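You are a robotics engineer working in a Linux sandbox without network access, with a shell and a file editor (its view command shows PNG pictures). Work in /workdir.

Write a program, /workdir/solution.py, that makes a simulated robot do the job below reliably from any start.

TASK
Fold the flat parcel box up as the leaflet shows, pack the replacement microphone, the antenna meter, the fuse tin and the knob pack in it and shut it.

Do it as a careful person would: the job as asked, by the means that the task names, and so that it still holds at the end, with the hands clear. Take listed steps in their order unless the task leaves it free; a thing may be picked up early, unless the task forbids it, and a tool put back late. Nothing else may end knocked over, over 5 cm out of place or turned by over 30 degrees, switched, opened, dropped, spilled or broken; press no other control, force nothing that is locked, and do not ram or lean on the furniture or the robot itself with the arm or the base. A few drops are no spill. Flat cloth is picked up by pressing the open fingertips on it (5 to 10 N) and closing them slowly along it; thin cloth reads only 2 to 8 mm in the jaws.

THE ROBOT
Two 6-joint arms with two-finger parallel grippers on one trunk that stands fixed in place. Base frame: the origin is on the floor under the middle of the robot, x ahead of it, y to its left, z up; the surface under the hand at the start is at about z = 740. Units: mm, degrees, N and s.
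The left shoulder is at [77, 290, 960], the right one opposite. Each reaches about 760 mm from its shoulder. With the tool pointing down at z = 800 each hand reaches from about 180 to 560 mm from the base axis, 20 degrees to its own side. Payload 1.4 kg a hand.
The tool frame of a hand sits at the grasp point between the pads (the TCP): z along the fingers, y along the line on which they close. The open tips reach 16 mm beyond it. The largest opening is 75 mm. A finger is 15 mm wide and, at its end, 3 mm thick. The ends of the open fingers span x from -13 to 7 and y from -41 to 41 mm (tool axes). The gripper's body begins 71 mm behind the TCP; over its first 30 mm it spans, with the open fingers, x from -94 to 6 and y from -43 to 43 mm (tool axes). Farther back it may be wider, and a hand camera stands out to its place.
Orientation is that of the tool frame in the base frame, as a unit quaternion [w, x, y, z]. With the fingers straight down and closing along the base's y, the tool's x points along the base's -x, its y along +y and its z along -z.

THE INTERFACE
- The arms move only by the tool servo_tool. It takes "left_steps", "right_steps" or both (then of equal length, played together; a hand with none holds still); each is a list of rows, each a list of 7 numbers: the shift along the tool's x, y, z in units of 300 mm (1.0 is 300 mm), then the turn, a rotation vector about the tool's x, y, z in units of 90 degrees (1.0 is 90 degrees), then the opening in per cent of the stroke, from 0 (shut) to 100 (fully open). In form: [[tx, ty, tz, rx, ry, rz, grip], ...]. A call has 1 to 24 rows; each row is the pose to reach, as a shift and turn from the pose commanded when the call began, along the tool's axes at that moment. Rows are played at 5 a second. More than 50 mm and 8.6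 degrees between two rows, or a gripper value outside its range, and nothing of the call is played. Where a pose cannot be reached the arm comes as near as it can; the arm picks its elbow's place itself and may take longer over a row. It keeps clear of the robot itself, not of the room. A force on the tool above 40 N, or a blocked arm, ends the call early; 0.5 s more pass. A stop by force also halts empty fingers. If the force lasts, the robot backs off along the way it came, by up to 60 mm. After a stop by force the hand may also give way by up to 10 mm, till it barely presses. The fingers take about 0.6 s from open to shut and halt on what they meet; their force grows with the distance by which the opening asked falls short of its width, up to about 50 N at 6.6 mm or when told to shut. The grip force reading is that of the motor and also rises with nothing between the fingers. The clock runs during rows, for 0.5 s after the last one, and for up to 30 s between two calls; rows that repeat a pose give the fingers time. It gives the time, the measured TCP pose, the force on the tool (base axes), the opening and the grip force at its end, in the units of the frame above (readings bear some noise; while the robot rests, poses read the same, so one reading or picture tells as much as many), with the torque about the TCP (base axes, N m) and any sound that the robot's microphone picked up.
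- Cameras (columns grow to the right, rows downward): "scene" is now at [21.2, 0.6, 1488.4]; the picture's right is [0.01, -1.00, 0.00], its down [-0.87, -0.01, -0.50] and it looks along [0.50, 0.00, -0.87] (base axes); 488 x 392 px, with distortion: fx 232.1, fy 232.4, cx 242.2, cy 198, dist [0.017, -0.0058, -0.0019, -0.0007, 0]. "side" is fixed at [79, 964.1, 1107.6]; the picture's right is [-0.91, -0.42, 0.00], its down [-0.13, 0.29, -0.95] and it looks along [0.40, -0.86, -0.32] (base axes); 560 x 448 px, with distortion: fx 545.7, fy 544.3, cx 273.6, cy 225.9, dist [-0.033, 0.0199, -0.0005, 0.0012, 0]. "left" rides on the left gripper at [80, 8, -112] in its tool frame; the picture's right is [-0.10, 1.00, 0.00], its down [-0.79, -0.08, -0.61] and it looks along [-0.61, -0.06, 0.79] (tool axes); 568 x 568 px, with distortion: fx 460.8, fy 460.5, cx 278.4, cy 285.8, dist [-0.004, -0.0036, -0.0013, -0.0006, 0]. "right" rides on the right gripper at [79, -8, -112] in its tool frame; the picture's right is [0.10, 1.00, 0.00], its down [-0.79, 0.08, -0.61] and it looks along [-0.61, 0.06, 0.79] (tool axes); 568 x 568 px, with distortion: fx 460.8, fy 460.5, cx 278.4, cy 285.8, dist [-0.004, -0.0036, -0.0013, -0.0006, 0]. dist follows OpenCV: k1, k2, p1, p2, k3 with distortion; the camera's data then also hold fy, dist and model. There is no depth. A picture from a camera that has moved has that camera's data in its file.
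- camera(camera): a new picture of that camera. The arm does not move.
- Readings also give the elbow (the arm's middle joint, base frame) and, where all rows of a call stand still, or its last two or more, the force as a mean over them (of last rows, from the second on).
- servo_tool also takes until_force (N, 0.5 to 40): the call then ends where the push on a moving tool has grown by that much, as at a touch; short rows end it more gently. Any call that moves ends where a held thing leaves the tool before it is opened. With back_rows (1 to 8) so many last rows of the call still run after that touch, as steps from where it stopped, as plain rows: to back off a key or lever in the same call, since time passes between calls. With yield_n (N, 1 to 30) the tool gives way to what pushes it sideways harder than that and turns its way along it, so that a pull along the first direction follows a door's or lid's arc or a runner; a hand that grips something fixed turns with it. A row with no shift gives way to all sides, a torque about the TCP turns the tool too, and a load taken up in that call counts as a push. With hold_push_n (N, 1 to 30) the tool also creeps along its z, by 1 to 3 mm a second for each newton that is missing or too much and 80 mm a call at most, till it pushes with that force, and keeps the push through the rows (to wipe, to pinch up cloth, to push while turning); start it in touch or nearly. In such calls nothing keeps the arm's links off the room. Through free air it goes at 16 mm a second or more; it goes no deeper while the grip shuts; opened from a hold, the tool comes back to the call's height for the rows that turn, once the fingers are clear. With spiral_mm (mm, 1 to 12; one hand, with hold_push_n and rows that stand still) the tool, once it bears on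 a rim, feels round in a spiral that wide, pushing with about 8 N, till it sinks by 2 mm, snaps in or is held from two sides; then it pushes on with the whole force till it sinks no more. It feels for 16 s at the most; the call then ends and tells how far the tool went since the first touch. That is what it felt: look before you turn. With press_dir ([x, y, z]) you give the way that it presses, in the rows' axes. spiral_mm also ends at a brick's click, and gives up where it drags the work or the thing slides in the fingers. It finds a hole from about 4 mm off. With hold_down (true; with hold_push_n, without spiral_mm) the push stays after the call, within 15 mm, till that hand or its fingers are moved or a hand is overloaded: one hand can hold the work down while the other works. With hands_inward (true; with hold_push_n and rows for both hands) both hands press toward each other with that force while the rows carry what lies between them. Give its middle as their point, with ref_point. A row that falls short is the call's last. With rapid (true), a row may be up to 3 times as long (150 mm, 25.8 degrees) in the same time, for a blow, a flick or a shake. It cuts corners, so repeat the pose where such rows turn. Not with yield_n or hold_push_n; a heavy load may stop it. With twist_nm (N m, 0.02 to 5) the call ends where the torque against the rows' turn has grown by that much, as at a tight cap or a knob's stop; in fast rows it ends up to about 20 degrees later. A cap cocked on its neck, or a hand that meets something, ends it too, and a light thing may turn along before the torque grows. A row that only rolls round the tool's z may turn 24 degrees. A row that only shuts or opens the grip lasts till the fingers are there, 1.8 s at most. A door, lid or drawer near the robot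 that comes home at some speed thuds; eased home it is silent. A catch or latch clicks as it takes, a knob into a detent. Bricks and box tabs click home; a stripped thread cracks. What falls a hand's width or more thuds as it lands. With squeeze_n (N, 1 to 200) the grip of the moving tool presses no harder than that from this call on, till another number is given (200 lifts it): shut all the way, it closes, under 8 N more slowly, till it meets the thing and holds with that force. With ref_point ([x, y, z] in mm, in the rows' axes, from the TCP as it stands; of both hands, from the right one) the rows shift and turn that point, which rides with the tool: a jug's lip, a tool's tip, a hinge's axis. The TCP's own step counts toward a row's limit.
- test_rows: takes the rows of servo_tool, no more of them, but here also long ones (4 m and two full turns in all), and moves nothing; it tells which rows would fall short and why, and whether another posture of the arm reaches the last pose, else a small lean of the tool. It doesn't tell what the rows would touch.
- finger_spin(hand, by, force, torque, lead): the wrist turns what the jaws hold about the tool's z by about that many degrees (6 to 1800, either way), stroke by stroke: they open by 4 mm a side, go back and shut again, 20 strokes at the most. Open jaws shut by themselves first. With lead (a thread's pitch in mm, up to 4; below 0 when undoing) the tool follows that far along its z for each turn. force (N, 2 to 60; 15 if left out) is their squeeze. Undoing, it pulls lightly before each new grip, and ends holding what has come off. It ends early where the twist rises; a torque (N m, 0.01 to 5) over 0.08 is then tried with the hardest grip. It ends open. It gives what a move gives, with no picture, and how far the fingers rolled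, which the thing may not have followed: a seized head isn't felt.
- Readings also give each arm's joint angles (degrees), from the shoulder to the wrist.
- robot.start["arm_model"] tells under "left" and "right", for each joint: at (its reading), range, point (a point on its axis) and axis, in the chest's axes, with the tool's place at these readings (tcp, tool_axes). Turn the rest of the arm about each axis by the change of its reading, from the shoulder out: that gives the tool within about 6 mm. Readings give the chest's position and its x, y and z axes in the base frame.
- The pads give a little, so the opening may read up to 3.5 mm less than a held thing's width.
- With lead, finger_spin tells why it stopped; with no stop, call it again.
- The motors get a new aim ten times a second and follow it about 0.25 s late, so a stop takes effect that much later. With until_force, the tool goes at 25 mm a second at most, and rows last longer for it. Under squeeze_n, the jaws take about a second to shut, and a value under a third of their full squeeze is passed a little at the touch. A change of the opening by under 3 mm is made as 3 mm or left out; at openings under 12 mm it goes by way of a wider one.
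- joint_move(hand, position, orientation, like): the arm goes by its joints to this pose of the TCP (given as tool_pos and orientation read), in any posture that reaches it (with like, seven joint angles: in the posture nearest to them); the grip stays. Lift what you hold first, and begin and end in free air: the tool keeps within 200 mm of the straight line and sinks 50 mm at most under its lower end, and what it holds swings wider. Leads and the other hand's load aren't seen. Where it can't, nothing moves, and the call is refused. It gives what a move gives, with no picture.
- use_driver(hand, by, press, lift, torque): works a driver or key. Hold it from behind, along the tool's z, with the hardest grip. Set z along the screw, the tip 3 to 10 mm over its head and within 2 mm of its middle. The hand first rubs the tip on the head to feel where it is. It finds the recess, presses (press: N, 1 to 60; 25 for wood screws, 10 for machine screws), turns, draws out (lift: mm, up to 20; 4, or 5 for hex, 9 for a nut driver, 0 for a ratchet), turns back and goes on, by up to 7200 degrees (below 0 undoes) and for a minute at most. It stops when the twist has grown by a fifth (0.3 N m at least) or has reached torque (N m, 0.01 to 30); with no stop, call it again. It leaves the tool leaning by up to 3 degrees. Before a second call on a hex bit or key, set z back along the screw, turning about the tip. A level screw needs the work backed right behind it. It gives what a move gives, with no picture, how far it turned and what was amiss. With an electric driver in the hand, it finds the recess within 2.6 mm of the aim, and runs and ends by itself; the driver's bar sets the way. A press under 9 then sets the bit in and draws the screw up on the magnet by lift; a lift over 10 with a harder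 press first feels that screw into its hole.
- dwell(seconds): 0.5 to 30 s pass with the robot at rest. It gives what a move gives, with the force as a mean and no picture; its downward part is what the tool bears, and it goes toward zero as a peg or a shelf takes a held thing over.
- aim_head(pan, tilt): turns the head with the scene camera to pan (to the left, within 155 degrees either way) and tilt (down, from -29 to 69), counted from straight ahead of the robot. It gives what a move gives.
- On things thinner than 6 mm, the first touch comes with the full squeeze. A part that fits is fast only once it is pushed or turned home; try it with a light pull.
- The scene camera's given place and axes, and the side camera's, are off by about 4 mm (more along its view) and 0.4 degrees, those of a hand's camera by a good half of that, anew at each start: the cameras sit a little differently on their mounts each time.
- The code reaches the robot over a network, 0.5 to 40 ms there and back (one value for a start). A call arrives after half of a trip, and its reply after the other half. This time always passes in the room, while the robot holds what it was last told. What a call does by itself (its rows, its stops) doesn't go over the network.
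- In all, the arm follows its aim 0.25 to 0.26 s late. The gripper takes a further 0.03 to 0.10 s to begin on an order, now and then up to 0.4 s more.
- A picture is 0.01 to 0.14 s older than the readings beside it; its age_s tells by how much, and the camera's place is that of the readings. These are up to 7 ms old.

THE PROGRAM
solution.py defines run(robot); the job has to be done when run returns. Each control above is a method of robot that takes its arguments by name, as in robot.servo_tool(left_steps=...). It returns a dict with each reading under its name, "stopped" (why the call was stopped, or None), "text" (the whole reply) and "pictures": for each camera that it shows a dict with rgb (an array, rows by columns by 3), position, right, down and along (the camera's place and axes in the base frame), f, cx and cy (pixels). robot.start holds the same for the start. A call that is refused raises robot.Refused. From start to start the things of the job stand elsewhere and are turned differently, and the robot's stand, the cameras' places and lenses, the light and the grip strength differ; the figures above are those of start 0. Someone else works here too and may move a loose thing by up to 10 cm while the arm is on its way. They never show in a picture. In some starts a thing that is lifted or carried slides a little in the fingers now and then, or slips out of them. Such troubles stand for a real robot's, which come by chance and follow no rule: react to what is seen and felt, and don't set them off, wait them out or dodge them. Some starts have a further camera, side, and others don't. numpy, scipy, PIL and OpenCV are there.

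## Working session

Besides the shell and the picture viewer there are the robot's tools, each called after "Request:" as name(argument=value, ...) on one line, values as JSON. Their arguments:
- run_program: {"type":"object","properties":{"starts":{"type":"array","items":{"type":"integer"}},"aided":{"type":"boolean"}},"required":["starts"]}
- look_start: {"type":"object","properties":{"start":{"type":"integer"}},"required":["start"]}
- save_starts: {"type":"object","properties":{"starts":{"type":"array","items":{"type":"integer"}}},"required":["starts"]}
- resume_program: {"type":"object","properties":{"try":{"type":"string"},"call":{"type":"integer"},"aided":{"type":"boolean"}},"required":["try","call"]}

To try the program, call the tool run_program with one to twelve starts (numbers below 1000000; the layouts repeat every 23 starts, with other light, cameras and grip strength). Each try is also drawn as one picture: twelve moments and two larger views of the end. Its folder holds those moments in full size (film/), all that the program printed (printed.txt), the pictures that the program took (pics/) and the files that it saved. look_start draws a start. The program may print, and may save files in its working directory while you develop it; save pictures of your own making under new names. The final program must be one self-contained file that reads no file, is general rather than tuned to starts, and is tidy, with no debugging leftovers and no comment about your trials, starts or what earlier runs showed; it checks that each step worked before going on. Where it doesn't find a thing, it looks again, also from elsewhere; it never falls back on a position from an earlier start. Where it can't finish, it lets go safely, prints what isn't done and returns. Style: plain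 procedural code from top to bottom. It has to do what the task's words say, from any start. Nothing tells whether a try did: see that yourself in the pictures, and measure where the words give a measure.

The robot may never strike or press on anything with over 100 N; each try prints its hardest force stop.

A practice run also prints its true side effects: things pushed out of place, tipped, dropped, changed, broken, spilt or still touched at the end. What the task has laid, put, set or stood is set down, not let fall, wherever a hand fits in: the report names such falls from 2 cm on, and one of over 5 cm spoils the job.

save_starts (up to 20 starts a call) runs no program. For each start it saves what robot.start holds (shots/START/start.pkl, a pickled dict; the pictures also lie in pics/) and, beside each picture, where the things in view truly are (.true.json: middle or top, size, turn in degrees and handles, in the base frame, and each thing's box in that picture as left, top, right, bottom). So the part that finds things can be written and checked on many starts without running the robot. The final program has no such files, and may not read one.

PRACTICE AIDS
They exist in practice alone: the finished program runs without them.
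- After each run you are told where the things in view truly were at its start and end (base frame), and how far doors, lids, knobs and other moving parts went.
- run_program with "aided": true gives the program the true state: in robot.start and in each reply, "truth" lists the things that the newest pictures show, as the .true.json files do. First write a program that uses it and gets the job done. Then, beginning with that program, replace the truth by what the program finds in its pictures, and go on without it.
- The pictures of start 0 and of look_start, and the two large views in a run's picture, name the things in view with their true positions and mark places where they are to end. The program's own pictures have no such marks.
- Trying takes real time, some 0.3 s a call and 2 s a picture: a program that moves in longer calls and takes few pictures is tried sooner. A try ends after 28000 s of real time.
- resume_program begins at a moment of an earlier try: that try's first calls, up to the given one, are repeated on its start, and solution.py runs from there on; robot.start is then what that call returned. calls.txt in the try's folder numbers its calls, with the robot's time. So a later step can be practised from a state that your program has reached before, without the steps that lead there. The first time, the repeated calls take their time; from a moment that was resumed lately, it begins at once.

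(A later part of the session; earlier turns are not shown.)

```bash
cd /workdir; cat src/c_see.py src/cc_track.py
```

```text
# ---------------------------------------------------------------- the box

def mirrored(half):
    return half + [(-u, v) for u, v in half[::-1]]


# Box frame: u away from the robot, v toward the lid, z up from the table.
# Each panel: its parent, a point of its crease, the crease's axis and its outline on the flat blank.
PANELS = {
    'base': (None, None, None, mirrored([(96.5, -79), (96.5, 79)])),
    'front': ('base', (0, -79), (-1, 0), mirrored([(97, -140.2), (97, -79)])),
    'top': ('front', (0, -140.2), (-1, 0), mirrored([(93.7, -146.7), (93.7, -140.2)])),
    'inner': ('top', (0, -146.7), (-1, 0), mirrored(
        [(37, -205.5), (38, -208.5), (68, -208.5), (69, -205.5), (91, -205.5), (93.5, -146.7)])),
    'back': ('base', (0, 79), (1, 0), mirrored([(97, 79), (97, 140.2)])),
    'lid': ('back', (0, 140.2), (1, 0), mirrored([(91.5, 140.2), (91.5, 288.3)])),
    'flap': ('lid', (0, 288.3), (1, 0), mirrored([(87, 288.3), (76, 341.3)])),
}
for end, e in (('near', -1), ('far', 1)):
    PANELS[end + ' side'] = ('base', (96.5 * e, 0), (0, -e),
                             [(u * e, v) for u, v in [(96.5, -75.8), (157.6, -75.8), (157.6, 75.8), (96.5, 75.8)]])
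    for wall, w in (('front', -1), ('back', 1)):
        PANELS['%s %s ear' % (end, wall)] = (end + ' side', (0, 75.8 * w), (w, 0), [
            (u * e, v * w) for u, v in [(99, 75.8), (155.5, 75.8), (155.5, 115), (145.5, 135.6), (99, 135.6)]])
    PANELS[end + ' wing'] = ('lid', (91.5 * e, 0), (0, -e), [(u * e, v) for u, v in [
        (91.5, 146.5), (102, 148), (114, 156), (128, 174), (145, 204), (145, 261), (91.5, 282)]])
BLANK = np.array(mirrored([
    (0, -205.5), (37, -205.5), (38, -208.5), (68, -208.5), (69, -205.5), (91, -205.5), (93.7, -140.2),
    (97, -140.2), (97, -135.6), (145.5, -135.6), (155.5, -115), (155.5, -75.8), (157.6, -75.8), (157.6, 75.8),
    (155.5, 75.8), (155.5, 115), (145.5, 135.6), (97, 135.6), (97, 140.2), (91.5, 140.2), (91.5, 146.5),
    (102, 148), (114, 156), (128, 174), (145, 204), (145, 261), (91.5, 282), (91.5, 288.3), (87, 288.3),
    (76, 341.3), (0, 341.3)]))
CREASES = [[(-96, -79), (96, -79)], [(-96, 79), (96, 79)], [(-96, 140.2), (96, 140.2)], [(-90, 288.3), (90, 288.3)]]
for e in (-1, 1):
    CREASES += [[(96.5 * e, -76), (96.5 * e, 76)], [(91.5 * e, 150), (91.5 * e, 280)],
                [(36 * e, -71.4), (70 * e, -71.4)]]
    for w in (-1, 1):
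        CREASES += [[(100 * e, 75.8 * w), (154 * e, 75.8 * w)], [(98.3 * e, 78 * w), (98.3 * e, 134 * w)]]
CARD = 2.7


def heading(pose=None):
    return rot(Z, (S['box'] if pose is None else pose)[2])


def way(u, v, z):
    return heading() @ [u, v, z]


def to_room(points, pose=None):
    pose = S['box'] if pose is None else pose
    return np.asarray(points, float) @ heading(pose).T + [pose[0], pose[1], TABLE]


def place(u, v, z):
    return to_room([u, v, z])


def folded(name, fold):
    """The turn and shift that bring a panel of the flat blank to its place, with the creases at these angles."""
    parent, point, axis, outline = PANELS[name]
    if parent is None:
        return np.eye(3), 1.5 * Z
    R, shift = folded(parent, fold)
    bend, point = rot([*axis, 0], fold[name]), np.r_[point, 0]
    return R @ bend, shift + R @ (point - bend @ point)


def on_panel(name, point, along, camera, **angles):
    """A tool pose given on a panel of the flat blank: its place, the fingers' direction and the camera's side."""
    R, shift = folded(name, {**S['fold'], **angles})
    return to_room(R @ point + shift), frame(heading() @ R @ along, heading() @ R @ camera)


def along_line(corners, step):
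    """Points along a line of corners on the flat blank, with the normal to the right of each."""
    points, normals = [], []
    corners = np.asarray(corners, float)
    for a, b in zip(corners[:-1], corners[1:]):
        length = np.linalg.norm(b - a)
        for s in np.arange(3, length - 2.9, step) if length >= 8 else []:
            points.append([*a + (b - a) * s / length, CARD])
            normals.append([(b - a)[1] / length, -(b - a)[0] / length, 0])
    return np.array(points), np.array(normals)


# ---------------------------------------------------------------- cameras

NAILS = np.array([[5.9, -39.2, 15], [5.9, 39.2, 15]])      # the open fingers' corners that the camera sees


def hand_mount(hand, error):
    s = SIDE[hand]
    right = unit([-.098 * s, .995, 0])
    along = unit([-.6126, -.06 * s, .7882])
    return error[:3] + [80, 8 * s, -112.3], turn(error[3:]) @ np.array([right, np.cross(along, right), along]).T


def hand_camera(hand, q, arm=None):
    """True place and axes of a hand's camera at the joint readings q."""
    arm = arm or ARM[hand]
    p, R = forward(hand, q + arm['offset'])[:2]
    spot, axes = hand_mount(hand, arm['mount'])
    return p + arm['shift'] + R @ spot, R @ axes


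def nudged(camera, by):
    """A camera shifted and turned about a point near the fingertips."""
    p, C = camera
    R = turn(by[3:])
    return p + 140 * (C[:, 2] - R @ C[:, 2]) + by[:3], R @ C


def project(picture, points, camera=None):
    p, C = camera or picture['camera']
    local = (points - p) @ C
    depth = np.maximum(local[..., 2], 1.)
    x, y = np.clip(local[..., 0] / depth, -2, 2), np.clip(local[..., 1] / depth, -2, 2)
    k1, k2, p1, p2, k3 = picture['dist']
    r2 = x * x + y * y
    bulge = 1 + r2 * (k1 + r2 * (k2 + r2 * k3))
    return np.stack([picture['f'] * (x * bulge + 2 * p1 * x * y + p2 * (r2 + 2 * x * x)) + picture['cx'],
                     picture['fy'] * (y * bulge + p1 * (r2 + 2 * y * y) + 2 * p2 * x * y) + picture['cy']], -1)


def prepare(picture, name, q=None):
    rgb = gaussian_filter(picture['rgb'].astype(np.float32), (.8, .8, 0))
    light = rgb.mean(-1)
    picture = dict(picture, name=name, q=q, smooth=rgb, light=np.log(light + 5),
                   brown=(rgb[..., 0] - rgb[..., 2]) / (light + 15))
    if name in SIDE:
        dark = cv2.morphologyEx((rgb.max(-1) < 52).astype(np.uint8), cv2.MORPH_OPEN, np.ones((7, 7)))
        picture.update(camera=hand_camera(name, q), hidden=cv2.dilate(dark, np.ones((9, 9))))
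    else:
        axes = np.array([picture['right'], picture['down'], picture['along']]).T
        picture.update(camera=(np.array(picture['position']), axes), hidden=np.zeros(light.shape, np.uint8))
    return picture


def photo(name):
    picture = call('camera', camera=name)['pictures'][name]
    return prepare(picture, name, joints(name) if name in SIDE else None)


def sample(image, pixels):
    return map_coordinates(image, [pixels[..., 1], pixels[..., 0]], order=1, mode='nearest')


def in_view(picture, pixels, border=6):
    return ((pixels > border) & (pixels < np.array(picture['light'].shape[::-1]) - 1 - border)).all(-1)


def card_mask(picture):
    """+1 where the picture shows card, -1 where it shows something else, 0 where the fingers hide it."""
    return np.where(picture['hidden'] > 0, 0, np.where(picture['brown'] > .33, 1, -1)).astype(np.float32)


def overhead(picture, image, xs, ys, height=0.):
    """An image redrawn as seen from above, one pixel for each of the places xs by ys."""
    grid = np.stack(np.meshgrid(xs, ys, [TABLE + height], indexing='ij'), -1)[:, :, 0]
    pixels = project(picture, grid).astype(np.float32)
    return cv2.remap(image, pixels[..., 0], pixels[..., 1], cv2.INTER_LINEAR)


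def match_blank(picture, yaws):
    """The pose at which the blank's outline best covers the card in a picture, and the share covered."""
    xs, ys = np.arange(-300, 1200, 4.), np.arange(-900, 1300, 4.)
    seen = overhead(picture, card_mask(picture), xs, ys, CARD)
    best = (-np.inf, None)
    for yaw in yaws:
        shape = np.zeros((191, 191), np.uint8)
        corners = (BLANK @ rot(Z, yaw)[:2, :2].T)[:, ::-1] / 4 + 95
        cv2.fillPoly(shape, [np.round(corners).astype(np.int32)], 1)
        pattern = 2. * shape - cv2.dilate(shape, np.ones((11, 11)))
        score = cv2.matchTemplate(seen, pattern.astype(np.float32), cv2.TM_CCORR) / shape.sum()
        i, j = np.unravel_index(score.argmax(), score.shape)
        best = max(best, (score[i, j], (xs[i + 95], ys[j + 95], yaw)), key=lambda pair: pair[0])
    return np.array(best[1], float), best[0]


def find_marks(picture, camera, points, normals, reach, line):
    """Search across the blank's rim (or, with line, its creases) for where the picture shows it."""
    at = project(picture, points, camera)
    tangent = project(picture, points + np.cross(Z, normals), camera) - at
    tangent /= np.linalg.norm(tangent, axis=1, keepdims=True) + 1e-9
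    across = tangent[:, ::-1] * [1, -1]
    across *= np.sign(((project(picture, points + normals, camera) - at) * across).sum(1, keepdims=True))
    s = np.arange(-reach - 6, reach + 6.1, .5)
    strip = (at[:, None, None] + across[:, None, None] * s[:, None, None]
             + tangent[:, None, None] * np.arange(-3, 3.1, 1.5)[:, None])
    if line:
        strength = gaussian_filter1d(sample(picture['light'], strip).mean(-1), 5, order=2) / .0003
    else:
        card = picture['brown'] * np.exp(picture['light'] / 2)
        strength = -gaussian_filter1d(sample(card, strip).mean(-1), 2, order=1) / .12
    strength[sample(picture['hidden'], strip).any(-1)] = 0
    strength[:, :12] = strength[:, -12:] = 0
    k = (strength * np.exp(-.5 * (s / reach) ** 2)).argmax(1)
    before, peak, after = (strength[np.arange(len(k)), k + i] for i in (-1, 0, 1))
    good = in_view(picture, at) & (peak > 1) & (np.minimum(before, after) > 0)
    shift = s[k] + np.clip((after - before) / np.maximum(2 * peak - before - after, 1e-6), -2, 2) / 4
    return good, at + across * shift[:, None], across * (.6 if line else 1)


def blank_marks(picture, camera, pose, reach):
    """Points of the flat blank, the pixels where they are seen and the direction in which that is known."""
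    groups = [along_line(BLANK, 4)]
    if reach <= 12 and picture['name'] in SIDE:
        groups.append([np.vstack(part) for part in zip(*(along_line(line, 6) for line in CREASES))])
    found = []
    for line, (points, normals) in enumerate(groups):
        good, pixels, across = find_marks(picture, camera, to_room(points, pose), normals @ heading(pose).T, reach, line)
        found.append((points[good], pixels[good], across[good]))
    return [np.vstack(part) for part in zip(*found)]


def misfit(picture, camera, pose, marks):
    points, pixels, across = marks
    return ((project(picture, to_room(points, pose), camera) - pixels) * across).sum(1)


def fit_view(picture, pose):
    """Marks of the flat blank in a hand's picture whose camera may be some degrees off, or None."""
    weights = cv2.resize(card_mask(picture), None, fx=.25, fy=.25, interpolation=cv2.INTER_AREA)
    rim = to_room(along_line(BLANK, 4)[0], pose)
    trials = []
    for spin in range(-9, 10, 3):
        camera = nudged(picture['camera'], np.r_[0, 0, 0, picture['camera'][1][:, 2] * spin])
        shape = np.zeros(np.array(weights.shape) + 48, np.uint8)
        cv2.fillPoly(shape, [np.round(project(picture, rim, camera) / 4 + 24).astype(np.int32)], 1)
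        score = cv2.matchTemplate(shape.astype(np.float32), weights, cv2.TM_CCORR)
        trials.append((score.max(), spin, np.array(np.unravel_index(score.argmax(), score.shape)) - 24))
    _, spin, shift = max(trials, key=lambda trial: trial[0])
    p, C = picture['camera']
    tilt = C @ [-np.degrees(4 * shift[0] / picture['f']), np.degrees(4 * shift[1] / picture['f']), spin]
    by = np.r_[140 * (turn(tilt) @ C[:, 2] - C[:, 2]), tilt]
    for reach in (24, 16, 12, 8, 5, 4):
        marks = blank_marks(picture, nudged(picture['camera'], by), pose, reach)
        by = least_squares(lambda x: np.r_[misfit(picture, nudged(picture['camera'], x), pose, marks),
                                           x[:3] / 10, x[3:] / 4],
                           by, loss='cauchy', f_scale=max(.7, reach / 6)).x
    errors = np.abs(misfit(picture, nudged(picture['camera'], by), pose, marks))
    return marks if len(errors) > 90 and np.median(errors) < .5 else None


def find_nails(hand, pictures):
    """The pixels of the open fingers' corners, from several pictures with changing background."""
    if len(pictures) < 4:
        return None
    light = np.percentile([picture['smooth'].mean(-1) for picture in pictures], 70, axis=0)
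    seen = []
    for x, y in project(pictures[0], NAILS, hand_mount(hand, np.zeros(6))).astype(int):
        patch = cv2.resize(light[y - 30:y + 40, x - 30:x + 30], None, fx=4, fy=4, interpolation=cv2.INTER_CUBIC)
        dark, bright = np.percentile(patch, 5), np.median(patch[:20])
        rows, columns = np.nonzero(patch < (dark + bright) / 2)
        if bright < 2 * dark or rows.min() < 8:
            return None
        top = rows <= rows.min() + 10
        seen.append([x - 30.4 + columns[top].mean() / 4, y - 30.4 + rows.min() / 4])
    return hand, pictures[0], np.array(seen)


def calibrate(hands, views):
    """Fit the joints' offsets, the arms' places, the cameras' mounts and the blank's pose to the views."""
    spread = np.r_[[1.] * 3, [3.] * 3, 12, 2.5, 8, [1.5] * 3, [.25] * 3]

    nails = [find_nails(hand, [picture for picture, marks in views if picture['name'] == hand]) for hand in hands]
    nails = [found for found in nails if found]

    def unpack(x):
        return {hand: dict(offset=y[:6], shift=y[6:9], mount=y[9:])
                for hand, y in zip(hands, x[3:].reshape(-1, 15))}

    def errors(x):
        arms = unpack(x)
        parts = [misfit(picture, hand_camera(picture['name'], picture['q'], arms[picture['name']]), x[:3], marks)
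                 for picture, marks in views if picture['name'] in hands]
        parts += [8 * (project(picture, NAILS, hand_mount(hand, arms[hand]['mount'])) - seen).ravel()
                  for hand, picture, seen in nails]
        known = np.r_[(x[:3] - S['first seen']) / [6, 6, 1], (x[3:].reshape(-1, 15) / spread).ravel()]
        return np.r_[np.concatenate(parts) / 8, known]

    x = np.r_[S['box'], np.concatenate([ARM[hand][key] for hand in hands for key in ('offset', 'shift', 'mount')])]
    x = least_squares(errors, x, loss='soft_l1').x
    S['box'] = x[:3]
    for hand, values in unpack(x).items():
        ARM[hand].update(values)
    return np.median(np.abs(errors(x))) * 8



# ---------------------------------------------------------------- following the box as it is folded

NAMES = list(PANELS)
CUT, CREASE, SLOT = range(3)


def outline_marks():
    """Points on the panels' edges: panel, kind, place on the flat blank and outward normal."""
    rows = [(0, SLOT, u * e, -71.4, 0, 1) for u in range(40, 68, 6) for e in (-1, 1)]
    for index, (name, (parent, point, axis, outline)) in enumerate(PANELS.items()):
        corners = np.array(outline, float)
        hinges = [(other, np.array(panel[1]), np.array(panel[2])) for other, panel in PANELS.items()
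                  if name in (other, panel[0]) and panel[0]]
        for a, b in zip(corners, np.roll(corners, -1, 0)):
            length = np.linalg.norm(b - a)
            normal = np.array([b[1] - a[1], a[0] - b[0]]) / max(length, 1e-9)
            normal *= np.sign(cv2.contourArea(corners.astype(np.float32), True))
            for share in (np.arange(int(length / 6)) + .5) / max(int(length / 6), 1) if length > 9 else []:
                p = a + (b - a) * share
                on = [other for other, at, axis in hinges if abs((p - at) @ axis[::-1]) < .1
                      and cv2.pointPolygonTest(np.array(PANELS[other][3], np.float32), tuple(p), True) > -.2]
                if on in ([], [name]):
                    rows.append((index, CREASE if on else CUT, *p, *normal))
    rows = np.array(rows)
    level = np.zeros((len(rows), 1))
    return rows[:, 0].astype(int), rows[:, 1], np.c_[rows[:, 2:4], level], np.c_[rows[:, 4:], level]


MARK_PANEL, MARK_KIND, MARK_POINT, MARK_NORMAL = outline_marks()
STENCILS = [cv2.fillPoly(np.zeros((700, 700), np.uint8), [np.round(np.array(panel[3]) + 350).astype(np.int32)], 1)
            for panel in PANELS.values()]


def panel_frames(pose, fold):
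    """For every panel, the turn and shift from the flat blank to its place in the room."""
    frames = {'base': (heading(pose), to_room(1.5 * Z, pose))}
    for name, (parent, point, axis, outline) in list(PANELS.items())[1:]:
        R, shift = frames[parent]
        bend, point = turn(np.r_[axis, 0] * fold[name]), np.r_[point, 0]
        frames[name] = R @ bend, shift + R @ (point - bend @ point)
    return [np.array(part) for part in zip(*frames.values())]


def lay(frames, panels, points, shifted=True):
    return np.einsum('nij,nj->ni', frames[0][panels], points) + shifted * frames[1][panels]


def covered(picture):
    """Where the robot's own hands and arms hide the room in a picture."""
    mask = np.zeros(picture['light'].shape, np.uint8)
    for hand, (q, gap) in picture['arms'].items():
        if hand == picture['name']:
            mount = hand_mount(hand, ARM[hand]['mount'])
            finger = [(17, -7, 3), (-20, -36, 9), (-54, -62, 23), (-72, -62, 23)]
            for s in (-1, 1):
                for pair in zip(finger[:-1], finger[1:]):
                    corners = [(x, s * (gap / 2 + y), z) for z, back, thick in pair for x in (7, back) for y in (0, thick)]
                    cv2.fillConvexPoly(mask, cv2.convexHull(project(picture, np.array(corners), mount).astype(np.int32)), 1)
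            mask[int(picture['cy']) + 134:] = 1
        else:
            middles, radii = balls(hand, q + ARM[hand]['offset'], gap)
            middles = middles + ARM[hand]['shift']
            depths = (middles - picture['camera'][0]) @ picture['camera'][1][:, 2]
            for at, radius, depth in zip(project(picture, middles).astype(int), radii, depths):
                if depth > 40:
                    cv2.circle(mask, tuple(at.tolist()), int((radius + 5) * picture['f'] / depth), 1, -1)
    return cv2.dilate(mask, np.ones((9, 9) if picture['name'] in SIDE else (3, 3)))


def visible_marks(picture, camera, frames, fold, chosen):
    """Of the chosen marks, those in sight: their numbers, places on the blank, pixels, directions and looks."""
    index = np.nonzero(chosen)[0]
    panels, kinds, outward = MARK_PANEL[index], MARK_KIND[index], MARK_NORMAL[index]
    eyes = np.einsum('nji,nj->ni', frames[0], camera[0] - frames[1])
    faces = np.sign(eyes[:, 2])
    parents = np.array([NAMES.index(panel[0] or 'base') for panel in PANELS.values()])[panels]
    half = np.radians([fold.get(name, 0.) for name in NAMES])[panels, None] / 2
    inside = (faces[panels] > 0) & (faces[parents] > 0)
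    crease = kinds == CREASE
    flat = crease & (np.abs(half[:, 0]) < .1) & (faces[panels] == faces[parents])
    bisector = np.cos(half) * Z - np.sin(half) * outward
    offset = np.where(crease[:, None], bisector * np.where(inside[:, None], 1 / np.cos(np.minimum(half, 1)), -1),
                      faces[panels, None] * Z)
    points = MARK_POINT[index] + 1.5 * offset
    places = lay(frames, panels, points)
    rays = np.einsum('mji,nj->mni', frames[0], places - camera[0])
    share = -eyes[:, 2, None] / np.where(np.abs(rays[..., 2]) < 1e-6, 1e-6, rays[..., 2])
    hits = np.clip(eyes[:, None, :2] + share[..., None] * rays[..., :2] + 350.5, 0, 699).astype(int)
    hidden = np.zeros(len(index), bool)
    for panel, stencil in enumerate(STENCILS):
        hidden |= ((stencil[hits[panel, :, 1], hits[panel, :, 0]] > 0) & (share[panel] > 0) & (panels != panel)
                   & ((1 - share[panel]) * np.linalg.norm(rays[panel], axis=1) > 1) & ~(crease & (parents == panel)))
    at = project(picture, places, camera)
    tangent = project(picture, lay(frames, panels, points + np.cross(Z, outward)), camera) - at
    scale = np.linalg.norm(tangent, axis=1, keepdims=True) + 1e-9
    across = tangent[:, ::-1] * [1, -1] / scale
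    away = np.where((crease & ~flat)[:, None], -bisector, outward)
    across *= np.sign(((project(picture, lay(frames, panels, points + away), camera) - at) * across).sum(1) + 1e-9)[:, None]
    band = ((project(picture, lay(frames, panels, points - 3 * offset), camera) - at) * across).sum(1)
    keep = ~hidden & in_view(picture, at) & (sample(picture['hidden'], at) == 0) & ((places - camera[0]) @ camera[1][:, 2] > 30)
    parts = dict(index=index, points=points, at=at, across=across, band=np.maximum(band, 0) * (kinds == CUT),
                 line=flat | (kinds == SLOT), rim=(kinds == CUT) | (crease & (faces[panels] != faces[parents])),
                 length=3 * scale[:, 0])
    return {key: part[keep] for key, part in parts.items()}


def profiles(picture, marks, reach):
    """How much the picture looks like each mark's edge, at every half pixel across it."""
    s = np.arange(-reach - 5, reach + 5.1, .5)
    along = marks['across'][:, ::-1] * [1, -1] * np.clip(marks['length'], 1.5, 8)[:, None]
    strip = (marks['at'][:, None, None] + marks['across'][:, None, None] * s[:, None, None]
             + along[:, None, None] * np.linspace(-1, 1, 5)[:, None])
    outer = strip + (marks['across'] * marks['band'][:, None])[:, None, None]
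    slope = lambda key, pixels: gaussian_filter1d(sample(picture[key], pixels).mean(-1), 1.5, order=1) * 2
    step = (np.tanh(np.abs(slope('light', strip)) / .08) + np.tanh(np.abs(slope('light', outer)) / .08)) / 2
    rim = np.tanh(np.maximum(-slope('brown', outer), 0) / .08)
    line = np.tanh(np.maximum(gaussian_filter1d(sample(picture['light'], strip).mean(-1), 4, order=2), 0) / .0012)
    score = np.where(marks['line'][:, None], .7 * line, .7 * step + rim * marks['rim'][:, None]) - .25
    score[sample(picture['hidden'], strip[:, :, 2]) > 0] = 0
    return s[10:-10], score[:, 10:-10]


RIMS = [np.c_[points, np.zeros(len(points))] for points in (
    np.vstack([np.linspace(a, b, int(np.linalg.norm(np.subtract(b, a)) / 15) + 1, endpoint=False)
               for a, b in zip(panel[3], panel[3][1:] + panel[3][:1])]) for panel in PANELS.values())]


def moved_by(creases):
    """Which marks lie on panels that these creases move."""
    def hangs(name):
        return name in creases or (name != 'base' and hangs(PANELS[name][0]))
    return np.array([hangs(name) for name in NAMES])[MARK_PANEL]


def likeness(picture, camera, pose, fold, chosen, weight):
    """How well the box, so placed and folded, explains the edges and the card's colour in a picture."""
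    frames = panel_frames(pose, fold)
    marks = visible_marks(picture, camera, frames, fold, chosen)
    score = 0.
    if len(marks['at']):
        s, found = profiles(picture, marks, 4 if picture['name'] in SIDE else 1)
        found = ((found + .25) * np.exp(-.5 * (s / s[-1]) ** 2)).max(1)
        score = weight * np.where(MARK_KIND[marks['index']] == CUT, np.interp(found, (.15, .55, 1.4), (-1.5, 0, 1)),
                                  np.interp(found, (.05, .28, 1.2), (-1, 0, 1))).sum()
    shrink = len(picture['card']) / len(picture['light'])
    shape = np.zeros(picture['card'].shape, np.uint8)
    for R, shift, rim in zip(*frames, RIMS):
        pixels = (project(picture, rim @ R.T + shift, camera) + .5) * shrink - .5
        cv2.fillPoly(shape, [np.round(pixels * 8).astype(np.int32)], 1, shift=3)
    return score + .15 * picture['card'][shape > 0].sum()


def shift_box(picture, pose, fold, chosen, spread):
    """The pose within some spread of the given one at which most of the box's edges fall on the picture's."""
    camera, frames = picture['camera'], panel_frames(pose, fold)
    marks = visible_marks(picture, camera, frames, fold, chosen)
    if len(marks['at']) < 12:
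        return pose
    places = lay(frames, MARK_PANEL[marks['index']], marks['points'])
    middle = places.mean(0)
    slopes = np.array([((project(picture, places + step, camera) - marks['at']) * marks['across']).sum(1)
                       for step in (X, Y, np.radians(np.cross(Z, places - middle)))])
    steps = np.linspace(-2.5, 2.5, 31) * spread
    trials = np.stack(np.meshgrid(steps, steps, steps[::3] / 5), -1).reshape(-1, 3)
    s, found = profiles(picture, marks, int(min(np.abs(trials @ slopes).max(), 80)) + 2)
    found = gaussian_filter1d(found, max(1., np.abs(slopes[:2]).mean() * spread / 4))
    cells = np.clip(np.round((trials @ slopes - s[0]) * 2).astype(int), 0, len(s) - 1)
    score = found[np.arange(len(found)), cells].sum(1) - ((trials * [1, 1, 5] / spread) ** 2).sum(1)
    dx, dy, spin = trials[score.argmax()]
    return np.r_[(rot(Z, spin) @ (to_room(0 * Z, pose) - middle) + middle)[:2] + [dx, dy], pose[2] + spin]


def scan_creases(picture, camera, pose, fold, ranges):
    """The angles within these ranges that fit best. A crease and the one that hangs on it are tried together."""
    fold = dict(fold)
    for name in [name for name in NAMES if name in ranges]:
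        group = [name] + [other for other in ranges if (name, other) in (('back', 'lid'), ('front', 'inner'))]
        chosen = moved_by(group)
        spans = [ranges[key] for key in group]
        for count in (9, 7, 7) if len(group) > 1 else (int(np.ptp(spans) / 2) + 3, 5):
            grids = [np.linspace(*span, count) for span in spans]
            trials = np.stack(np.meshgrid(*grids), -1).reshape(-1, len(group))
            if len(group) > 1 and name == 'back':
                trials[:, 1] -= trials[:, 0] - trials[:, 0].mean()
            weight = min(1., 2.5 / (grids[0][1] - grids[0][0])) ** 2
            scores = [likeness(picture, camera, pose, {**fold, **dict(zip(group, trial))}, chosen, weight)
                      - 1e-3 * np.abs(trial - [fold[key] for key in group]).sum() for trial in trials]
            best = trials[np.argmax(scores)]
            spans = [(angle - 1.3 * (grid[1] - grid[0]), angle + 1.3 * (grid[1] - grid[0])) for angle, grid in zip(best, grids)]
        fold.update(zip(group, best))
    return fold


def fit_box(picture, pose, fold, ranges, spread):
    """Fit the box's pose and its creases' angles to a picture."""
    loose = [name for name in NAMES if name in ranges or (abs(fold.get(name, 0)) > 5 and name not in ('top', 'inner'))]
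    before = np.r_[pose, 0, 0, 0, [fold[name] for name in loose]]
    doubt = np.r_[spread, spread, spread / 5, 2, .6, .6, [np.ptp(ranges[name]) / 3 if name in ranges else 1.5 for name in loose]]
    unpack = lambda x: (nudged(picture['camera'], np.r_[0, 0, x[3:6], 0]), x[:3], {**fold, **dict(zip(loose, x[6:]))})
    x = before.copy()
    x[:3] = shift_box(picture, pose, fold, ~moved_by(ranges), spread)
    scale = 1. if picture['name'] in SIDE else .4
    for attempt in range(2):
        angles = scan_creases(picture, *unpack(x), ranges)
        x[6:] = [angles[name] for name in loose]
        for reach in 7 * scale, 4 * scale, 3 * scale:
            camera, at, angles = unpack(x)
            marks = visible_marks(picture, camera, panel_frames(at, angles), angles, MARK_PANEL >= 0)
            if len(marks['at']) < 10:
                return None
            s, found = profiles(picture, marks, round(reach))
            k = (found * np.exp(-.5 * (s / reach) ** 2)).argmax(1)
            strength = np.clip(found[np.arange(len(k)), k], 0, 1)
            seen = marks['at'] + marks['across'] * s[k, None]

            def errors(x):
                camera, at, angles = unpack(x)
                places = lay(panel_frames(at, angles), MARK_PANEL[marks['index']], marks['points'])
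                misses = ((project(picture, places, camera) - seen) * marks['across']).sum(1) / scale / 1.5
                return np.r_[np.arcsinh(misses) * np.sqrt(strength) / 2, (x - before) / doubt]

            fit = least_squares(errors, x, max_nfev=8)
            x = fit.x
    camera, at, angles = unpack(x)
    matched = found[:, np.abs(s) <= 2 * scale].max(1) > .15
    unsure = np.sqrt(np.diag(np.linalg.inv(fit.jac.T @ fit.jac)))
    shares = {name: matched[moved_by([name])[marks['index']]] for name in ranges}
    return dict(pose=at, fold=angles, camera=camera, lift=x[3], share=matched.mean(), count=matched.sum(),
                unsure=dict(zip(loose, unsure[6:]), pose=unsure[:2].max()),
                shares={name: part.sum() / max(len(part), 6) for name, part in shares.items()})
```

```bash
cd /workdir; cat src/d_survey.py src/e_fold.py
```

```text
# ---------------------------------------------------------------- looking round

def leaning(hand, p, spin=0., pitch=0., roll=0.):
    """Tool axes at p: pointing down, pitched away from the shoulder, rolled and spun about the fingers."""
    azimuth = np.degrees(np.arctan2(p[1] - 300 * SIDE[hand], p[0] - 60))
    return rot(Z, azimuth) @ rot(Y, -pitch) @ rot(X, roll) @ rot(Z, spin) @ DOWN


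def park(hand):
    p = np.array([250., 470 * SIDE[hand], 920])
    travel(hand, p, leaning(hand, p), 75)


def viewpoint(hand, target, spin, pitch, roll, distance, clearance):
    """A reachable tool pose, clear of the table and the robot, from which the hand's camera sees the target."""
    for more in (0, 10, 20, 30, 40, -10):
        R = leaning(hand, target, spin, pitch + more, roll)
        for back in range(distance, distance + 130, 20):
            p = target - R @ (unit([-.42, 0, .91]) * back + [80, 0, -112])
            hull = HULL @ R.T + p
            clear = hull[:, 2].min() > TABLE + clearance and ((hull[:, 0] > 190) | (hull[:, 2] > 930)).all()
            if clear and solve(hand, p, R)[1] > 6:
                return p + R @ TIP, R
    return None


def go_over(hand, p, R, gap=None, height=60):
    """Swing to a pose in free air, first rising as far as is needed to keep that height on the way."""
    for _ in range(8):
        start, goal = ARM[hand]['q'], solve(hand, p - R @ TIP, R)[0]
        poses = [true_pose(hand, start + (goal - start) * share) for share in np.linspace(0, 1, 9)]
        lows = [(HULL @ axes.T + at)[:, 2].min() for at, axes in poses]
        if min(lows) > min(TABLE + height, lows[-1] - 5):
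            break
        at, axes = poses[0]
        if solve(hand, at + 25 * Z, axes)[1] < 1:
            break
        move(hand, (at + axes @ TIP + 25 * Z, axes))
    return swing(hand, p, R, gap)


def spread_over(outline, step):
    """Points on and within a panel's outline."""
    corners = np.array(outline, np.float32)
    rim = [np.linspace(a, b, int(np.linalg.norm(b - a) / step) + 1, endpoint=False)
           for a, b in zip(corners, np.roll(corners, -1, 0))]
    inside = [(u, v) for u in np.arange(-160., 160, step) for v in np.arange(-210., 345, step)
              if cv2.pointPolygonTest(corners, (u, v), True) > step / 2]
    points = np.vstack(rim + [np.reshape(inside, (-1, 2))])
    return np.c_[points, np.zeros(len(points))]


SHEETS = {name: spread_over(panel[3], 18) for name, panel in PANELS.items()}


def obstacles():
    """Points on the box as it stands."""
    parts = []
    for name, points in SHEETS.items():
        R, shift = folded(name, S['fold'])
        parts.append(to_room(points @ R.T + shift))
    points = np.vstack(parts)
    return cKDTree(points[points[:, 2] > TABLE + 10].tolist() + [[0, 0, 0]])


def clearance(hand, q, gap, things):
    """The room between an arm and the table, the things on it, the robot's stand and the other arm."""
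    middles, radii = balls(hand, q + ARM[hand]['offset'], gap)
    middles = middles + ARM[hand]['shift']
    stand = np.maximum(middles[14:, 0] - 160, middles[14:, 2] - 890) - radii[14:]
    arms = arm_gap({other: q if other == hand else ARM[other]['q'] for other in SIDE},
                   {other: gap if other == hand else opening(other) for other in SIDE})
    return min((things.query(middles)[0] - radii).min(), (middles[:, 2] - radii).min() - TABLE - 15,
               stand.min() + 10, arms + 5)


def travel(hand, p, R, gap=None, point=TIP):
    """Swing to a pose in free air, by the shortest of some ways that keeps clear of everything."""
    start, (goal, room) = ARM[hand]['q'], solve(hand, p - R @ point, R)
    if room < -3:
        raise GiveUp('a pose is out of the %s arm\'s reach' % hand)
    things, wide, known = obstacles(), max(opening(hand), gap or 0), {}

    def lifted(q):
        at, axes = true_pose(hand, q)
        ways = [(0, 0), (0, 35), (35, 0), (0, 80), (70, 30), (0, 140), (60, 110), (0, 210)]
        found = [solve(hand, at - back * axes[:, 2] + up * Z, axes) for back, up in ways]
        return [np.clip(q, LIMITS[:, 0] + 3, LIMITS[:, 1] - 3) if i else q for i, (q, room) in enumerate(found)]

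    def leg(a, b):
        key = (a.tobytes(), b.tobytes())
        if key not in known:
            count = int(np.abs((b - a) * [2, 2, 2, 1, 1, .5]).max() / 6) + 2
            known[key] = min(clearance(hand, q, wide, things) for q in np.linspace(a, b, count))
        return known[key]

    wanted = min(28., leg(start, start) - 1, leg(goal, goal) - 1)
    ways = [[start, a, b, goal] for a in [start] + lifted(start)[1:] for b in [goal] + lifted(goal)[1:]]
    ways.sort(key=lambda stops: np.abs(np.diff(stops, axis=0)[:, :5]).sum())
    best = (-np.inf, None)
    for stops in ways:
        room = min(leg(stops[0], stops[1]), leg(stops[2], stops[3]), wanted)
        if room > best[0]:
            middle = leg(stops[1], stops[2])
            best = max(best, (min(room, middle - 28 + wanted), stops), key=lambda pair: pair[0])
        if best[0] >= wanted:
            break
    print('   travel', hand, 'wanted %d got %d' % (wanted, best[0])) if best[0] < 20 else None
    rows = []
    for a, b in zip(best[1][:-1], best[1][1:]):
        grip = ARM[hand]['grip'] if gap is None or b is best[1][1] else gap / .75
        count = int(np.abs(b - a).max() / 7) + 1 if a is not b else 0
        rows += [aim(hand, q, np.zeros(6), grip) for q in np.linspace(a, b, count + 1)[1:]]
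        rows += rows[-1:] if count and b is not goal else []
    ARM[hand]['force'] = np.zeros(3)
    return play({hand: rows})


def find_blank():
    for pan in (15, 35, -5):
        call('aim_head', pan=pan, tilt=62)
        picture = photo('scene')
        pose, share = match_blank(picture, range(-90, 91, 3))
        if share > .5:
            for reach in (4, 3, 2):
                marks = blank_marks(picture, picture['camera'], pose, reach)
                pose = least_squares(lambda x: misfit(picture, picture['camera'], x, marks), pose,
                                     loss='cauchy', f_scale=.4).x
            S['box'] = S['first seen'] = pose
            return picture
    raise GiveUp('the flat box was not found')


VIEWS = {       # place looked at (u, v), then spin, pitch and roll of the hand
    'left': [(-40, 130, 0, 0, 0), (30, 140, -80, 0, 0), (-60, -70, -80, -20, 0), (40, -110, 0, 20, -25),
             (-40, -110, 80, 0, 0), (40, 110, 80, 35, 0), (40, 120, 0, 15, 25), (0, -120, 0, 0, 0),
             (0, 200, 40, 10, 0), (-20, -100, -40, 10, 0)],
    'right': [(0, -140, 0, 0, 0), (-40, -120, 75, 20, 0), (0, -90, 0, 45, 20), (30, -120, -75, 20, 0),
              (0, -120, 0, 25, -25), (-30, -110, 40, 45, -15), (-20, -130, -40, 10, 0), (0, -100, -30, 40, 0),
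              (20, -130, 30, 15, 15)],
}


def learn_arms():
    """The readings are some degrees off: find the true joint angles from pictures of the flat blank."""
    views, done = [], []
    for hand in SIDE:
        count = 0
        for u, v, *angles in VIEWS[hand]:
            pose = viewpoint(hand, place(u, v, 0), *angles, 250, 60)
            if pose is None or count == 7:
                continue
            go_over(hand, *pose, 75)
            settle(hand, within=3)
            picture = photo(hand)
            marks = fit_view(picture, S['box'])
            if marks:
                views.append((picture, marks))
                count += 1
                error = calibrate(done + [hand], views)
        if count < 4 or error > 2:
            raise GiveUp('the %s arm could not be calibrated' % hand)
        print(hand, count, error)
        done.append(hand)
        park(hand)



# ---------------------------------------------------------------- folding

def reachable(hand, p, R, point=TIP, room=2.):
    """Whether the arm reaches this pose with its hand clear of the robot's stand."""
    at = p - R @ point
    hull = HULL @ R.T + at
    return solve(hand, at, R)[1] > room and ((hull[:, 0] > 175) | (hull[:, 2] > 905)).all()


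def fingertip(R, toward, gap):
    """The tool point at the end of that finger which lies toward a direction."""
    return TIP + np.sign(R[:, 1] @ toward) * Y * gap / 2


def rise(hand, by=60., gap=None):
    move(hand, (where(hand) + by * Z, None), gap=gap)


def tilted(camera, toward=X, degrees=0.):
    """Tool axes with the camera on one side and the hand leaning over toward a level direction."""
    return rot(np.cross(Z, toward), degrees) @ frame(-Z, camera)


def touch_down(hand, p, press, point=TIP):
    """Lower a tool point slowly onto a surface at about p and press on it. Gives the place where it rests."""
    move(hand, (p + 5 * Z, None), point=point, step=3)
    move(hand, (p - 3 * Z, None), point=point, step=1.5, force=(0, 0, -press / 3))
    p = np.r_[p[:2], where(hand, point)[2]]
    move(hand, (p, None), point=point, force=(0, 0, -press), rows=5)
    return p


def hold_down(hand, p, R, gap=75, press=20):
    """Pin the card to the table with the fingertips."""
    go_over(hand, p + 90 * Z, R, gap, 85)
    move(hand, (p + 14 * Z, R))
    settle(hand, within=2)
    touch_down(hand, p + 3 * Z, press)


def lift_edge(hand, crease, out, length, camera, now, goal=44, back=0, squeeze=8, press=12, inset=5, slide=2):
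    """Press one fingertip beside a crease, close the other on the panel's edge and roll the hand inward."""
    rolled = lambda roll: rot(np.cross(out, Z), roll) @ tilted(camera, camera, back)
    inner = lambda gap: fingertip(rolled(0), -out, gap)
    width = length * np.cos(np.radians(now)) + 1.5 * np.sin(np.radians(now))
    gap = min(75., width + 13)
    foot = crease - inset * out + 3 * Z
    go_over(hand, foot + 85 * Z + out * gap / 2, rolled(-2.5), gap, 85)
    move(hand, (foot + 25 * Z, None), point=inner(gap))
    move(hand, (foot + 10 * Z, rolled(-2.5)), point=inner(gap), step=15)
    settle(hand, inner(gap))
    photo(hand)
    foot = touch_down(hand, foot, press, inner(gap))
    st(hand, 'press', inner(gap))
    hold = dict(force=(0, 0, -press))
    foot = foot + slide * out
    rows = []
    for g in np.linspace(gap, width + inset - 3, max(2, int((gap - width - inset + 3) / 3.2) + 1))[1:]:
        rows += plan(hand, [(foot, None)], point=inner(g), gap=g, rows=2, **hold)
    play({hand: rows}, squeeze_n=200)
    move(hand, (None, None), point=inner(g), gap=0, squeeze=squeeze, rest=2, **hold)
    gap = opening(hand)
    st(hand, 'sq', inner(gap))
    most = max([roll for roll in range(10, goal + 1) if reachable(hand, foot, rolled(roll), inner(gap))])
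    move(hand, (foot, rolled(most)), point=inner(gap), angle=2.5, rest=10, **hold)
    st(hand, 'roll %d' % most, inner(opening(hand)))
    gap = opening(hand)
    move(hand, (foot, rolled(max(0, .62 * most - .38 * now - 7))), point=inner(gap), angle=5, **hold)
    st(hand, 'back', inner(gap))
    move(hand, (foot + 3 * Z, None), point=inner(75), gap=75, rest=2)
    move(hand, (foot + 8 * Z - 3 * out, rolled(0)), (foot + (now + most * .7 + 20) * Z - 3 * out, None), point=inner(75))
    st(hand, 'clear')


def side_pose(e, v, angle, up=22.):
    """The tool's pose with its fingers along a side wall that stands at this angle."""
    a = np.radians(angle)
    return place(e * (96.5 + up * np.cos(a)), v, 1.5 + up * np.sin(a)), tilted(way(0, -1, 0), way(e, 0, 0), 90 - angle)


def stand_side(hand, e, v, now, lean, pose=None):
    """Take a side wall by its faces, slide the blank to a new pose by it, and fold it well past upright."""
    out = way(e, 0, 0)
    p, R = side_pose(e, v, 90 - lean)
    aside = 43 * np.sin(np.radians(90 - lean - now)) / np.cos(np.radians(lean)) * out
    go_over(hand, p + aside - 45 * R[:, 2], R, 50, 40)
    move(hand, (p + aside, R), step=12)
    settle(hand, within=2)
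    st(hand, 'around')
    move(hand, (None, None), gap=0, squeeze=25, rest=4)
    st(hand, 'gripped')
    S['box'] = S['box'] + [*aside[:2], 0]
    move(hand, side_pose(e, v, 90), angle=4)
    st(hand, 'upright')
    if pose is not None:
        before, stops = S['box'].copy(), []
        for share in np.linspace(0, 1, 7)[1:]:
            S['box'] = before + (np.array(pose) - before) * share
            stops.append(side_pose(e, v, 90))
        move(hand, *stops, step=12, angle=3)
        st(hand, 'carried')
    most = max(angle for angle in range(90, 142) if reachable(hand, *side_pose(e, v, angle), room=0))
    move(hand, *[side_pose(e, v, angle) for angle in np.linspace(90, most, 6)[1:]], angle=4, rest=1)
    st(hand, 'over %d' % most)
    call('dwell', seconds=6)
    st(hand, 'waited')
    move(hand, *[side_pose(e, v, angle) for angle in np.linspace(most, .62 * most - 5, 6)[1:]], angle=5)
    settle(hand, within=2)
    st(hand, 'back')
    move(hand, (None, None), gap=40, rest=1)
    move(hand, side_pose(e, v, .62 * most - 5, 85))
    st(hand, 'rest')


def raise_side(e, pose=None):
    hand, v = 'left', 20
    for _ in range(5):
        now = tang('left side' if e < 0 else 'right side')
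        lean = max(a for a in range(-10, 26) if a == -10 or all(
            reachable(hand, p + 20 * way(e, 0, 0), R) for p, R in (side_pose(e, v, 90 - a), side_pose(e, v, 90 - a, 67))))
        print('now', now, 'lean', lean)
        if now > 20 and now + lean > 42:
            break
        lift_edge(hand, place(96.5 * e, v, 0), way(e, 0, 0), 61, way(0, -1, 0), now)
        oracle()
    stand_side(hand, e, v, now, min(lean, 90 - now), pose)
    oracle()


def sweep_side(e, now, v=20, most=150):
    """With the blank held down, draw a side wall up and over with the pad of the outer finger."""
    hand, out = 'left', way(e, 0, 0)
    R = tilted(way(0, -1, 0), way(0, 1, 0), 12)
    pad = fingertip(R, out, 75)
    drop = np.clip(61 * np.sin(np.radians(now)) - 4, 0, 18)

    def tip(angle, wide=0.):
        c, s = np.cos(np.radians(angle)), np.sin(np.radians(angle))
        if angle < 90:
            return place(e * (96.5 + 61 * c + 1.5 * s + wide), v, max(4., 61 * s - drop)), R
        return place(e * (96.5 + (61 - drop) * c + 1.5 * s + wide), v, (61 - drop) * s - 1.5 * c + 1.5), R

    go_over(hand, tip(now, 9)[0] + R @ (TIP - pad) + (95 - tip(now)[0][2] + TABLE) * Z, R, 75, 85)
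    photo(hand)
    move(hand, tip(now, 9), point=pad, step=15)
    settle(hand, pad, 2)
    st(hand, 'behind', pad)
    def normal(angle):
        slope = np.radians(np.interp(angle, (45, 90, 180), (90, 90, 180)))
        return way(-e * np.sin(slope), 0, np.cos(slope))

    rows = plan(hand, [tip(now)], pad, step=3, force=3.5 * normal(now), rest=2)
    for angle in np.arange(most, now, -5)[::-1]:
        rows += plan(hand, [tip(angle)], pad, force=3.3 * normal(angle))
    play({hand: rows})
    for force in np.arange(4.5, 12, 1.2):
        u, _, z = heading().T @ (where(hand, pad) - place(96.5 * e, v, 1.5))
        angle = np.degrees(np.arctan2(z, e * u)) + 2
        st(hand, 'over %.1f' % angle, pad)
        if angle > most - 1.5:
            break
        move(hand, (None, None), point=pad, force=force * normal(most), rest=1)
    call('dwell', seconds=6)
    st(hand, 'waited', pad)
    move(hand, *[tip(angle) for angle in np.linspace(most, 80, 11)[1:]], tip(80, 8), point=pad)
    move(hand, (tip(80, 8)[0] + 50 * Z, R), point=pad)
    photo(hand)
    st(hand, 'rest', pad)


def ear_pose(e, w, angle, side=87, up=44, out=38):
    """The tool's pose with an ear between its fingers."""
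    s, a = np.radians([side, angle])
    crease = way(e * np.cos(s), 0, np.sin(s))
    along = way(0, w, 0) * np.cos(a) + way(-e * np.sin(s), 0, np.cos(s)) * np.sin(a)
    return place(e * 96.5, w * 75.8, 1.5) + up * crease + out * along, frame(-crease, e * along)


def fold_ear(e, w, side, now=0, most=153, wait=4):
    hand = 'left'
    p, R = ear_pose(e, w, now)
    p = ear_pose(e, w, now, side, 50)[0] - 6 * Z
    go_over(hand, p + 50 * Z, R, 44, 85)
    photo(hand)
    move(hand, (p, R), step=12)
    settle(hand, within=2)
    st(hand, 'around')
    move(hand, (None, None), gap=0, squeeze=20, rest=4)
    st(hand, 'gripped')
    move(hand, *[ear_pose(e, w, angle) for angle in np.linspace(now, most, 22)])
    call('dwell', seconds=wait)
    st(hand, 'waited')
    move(hand, *[ear_pose(e, w, angle) for angle in np.linspace(most, .62 * most - 6, 9)[1:]])
    move(hand, (None, None), gap=30, rest=1)
    rise(hand, 45)
    photo(hand)
    st(hand, 'rest')


def hold_at(u, v, azimuth=0, lean=36):
    toward = rot(Z, azimuth) @ way(0, -1, 0)
    hold_down('right', place(u, v, 0), tilted(toward, toward, lean), 0)
    st('right', 'hold')


def front_pose(v, z, lean, u=-10):
    return place(u, v, z), rot(way(0, 1, 0), -15) @ tilted(way(-1, 0, 0), way(0, -1, 0), lean)


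def roll_front():
    """Lift the front wall by the inner wall's edge and roll the inner wall over it till the tabs click."""
    hand, inward = 'right', way(0, 1, 0)
    inner = lambda gap: fingertip(front_pose(0, 0, 0)[1], inward, gap)
    go_over(hand, *front_pose(-216, 60, 28), 0, 50)
    photo(hand)
    move(hand, front_pose(-216, 9, 28), step=12)
    settle(hand, within=1.5)
    move(hand, front_pose(-214, 2, 28), step=3)
    st(hand, 'behind')
    move(hand, front_pose(-205, 2, 28), step=3, force=2 * inward, rest=1)
    st(hand, 'touch')
    for v, z in (-202, 6), (-198, 14), (-192, 28), (-178, 50):
        move(hand, front_pose(v, z, 28), step=3, force=way(0, 1.8, .3))
    for v, z in (-150, 76), (-118, 93), (-85, 100), (-65, 100):
        steer(hand, front_pose(v, z, 28), step=6)

    def on_inner(angle, d=40.):
        a, b = np.radians([min(angle - 10, 90), angle])
        return (-79 + 6.5 * np.sin(a) + d * np.sin(b) - 1.5 * np.cos(b),
                62.7 + 6.5 * np.cos(a) + d * np.cos(b) + 1.5 * np.sin(b))

    for angle, d, lean, gap in ((46, 40, 28, 0), (46, 40, 28, 22), (46, 40, 28, 44), (50, 40, 28, 66), (62, 40, 28, 66), (75, 42, 26, 66),
                                (90, 44, 24, 62), (105, 45, 20, 56), (120, 46, 15, 51), (135, 48, 10, 44), (150, 50, 5, 36), (158, 51, 2, 30)):
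        steer(hand, front_pose(*on_inner(angle, d), lean), point=inner(gap), gap=gap, step=5, angle=3, squeeze=200)
        if angle > 80: st(hand, 'down %d' % angle, inner(gap))
    mark('straddle')
    for squeeze in (12, 24, 36, 200):
        move(hand, front_pose(-72, 14, 0), gap=0, squeeze=squeeze, step=5, rest=6, force=(0, 0, -2))
        st(hand, 'squeezed')
        print(S['read']['text'][-200:])
        if opening(hand) < 13:
            break
    move(hand, (None, None), gap=34, rest=2)
    move(hand, front_pose(-78, 70, 6), front_pose(-90, 100, 20))
    photo(hand)
    st(hand, 'rest')
```

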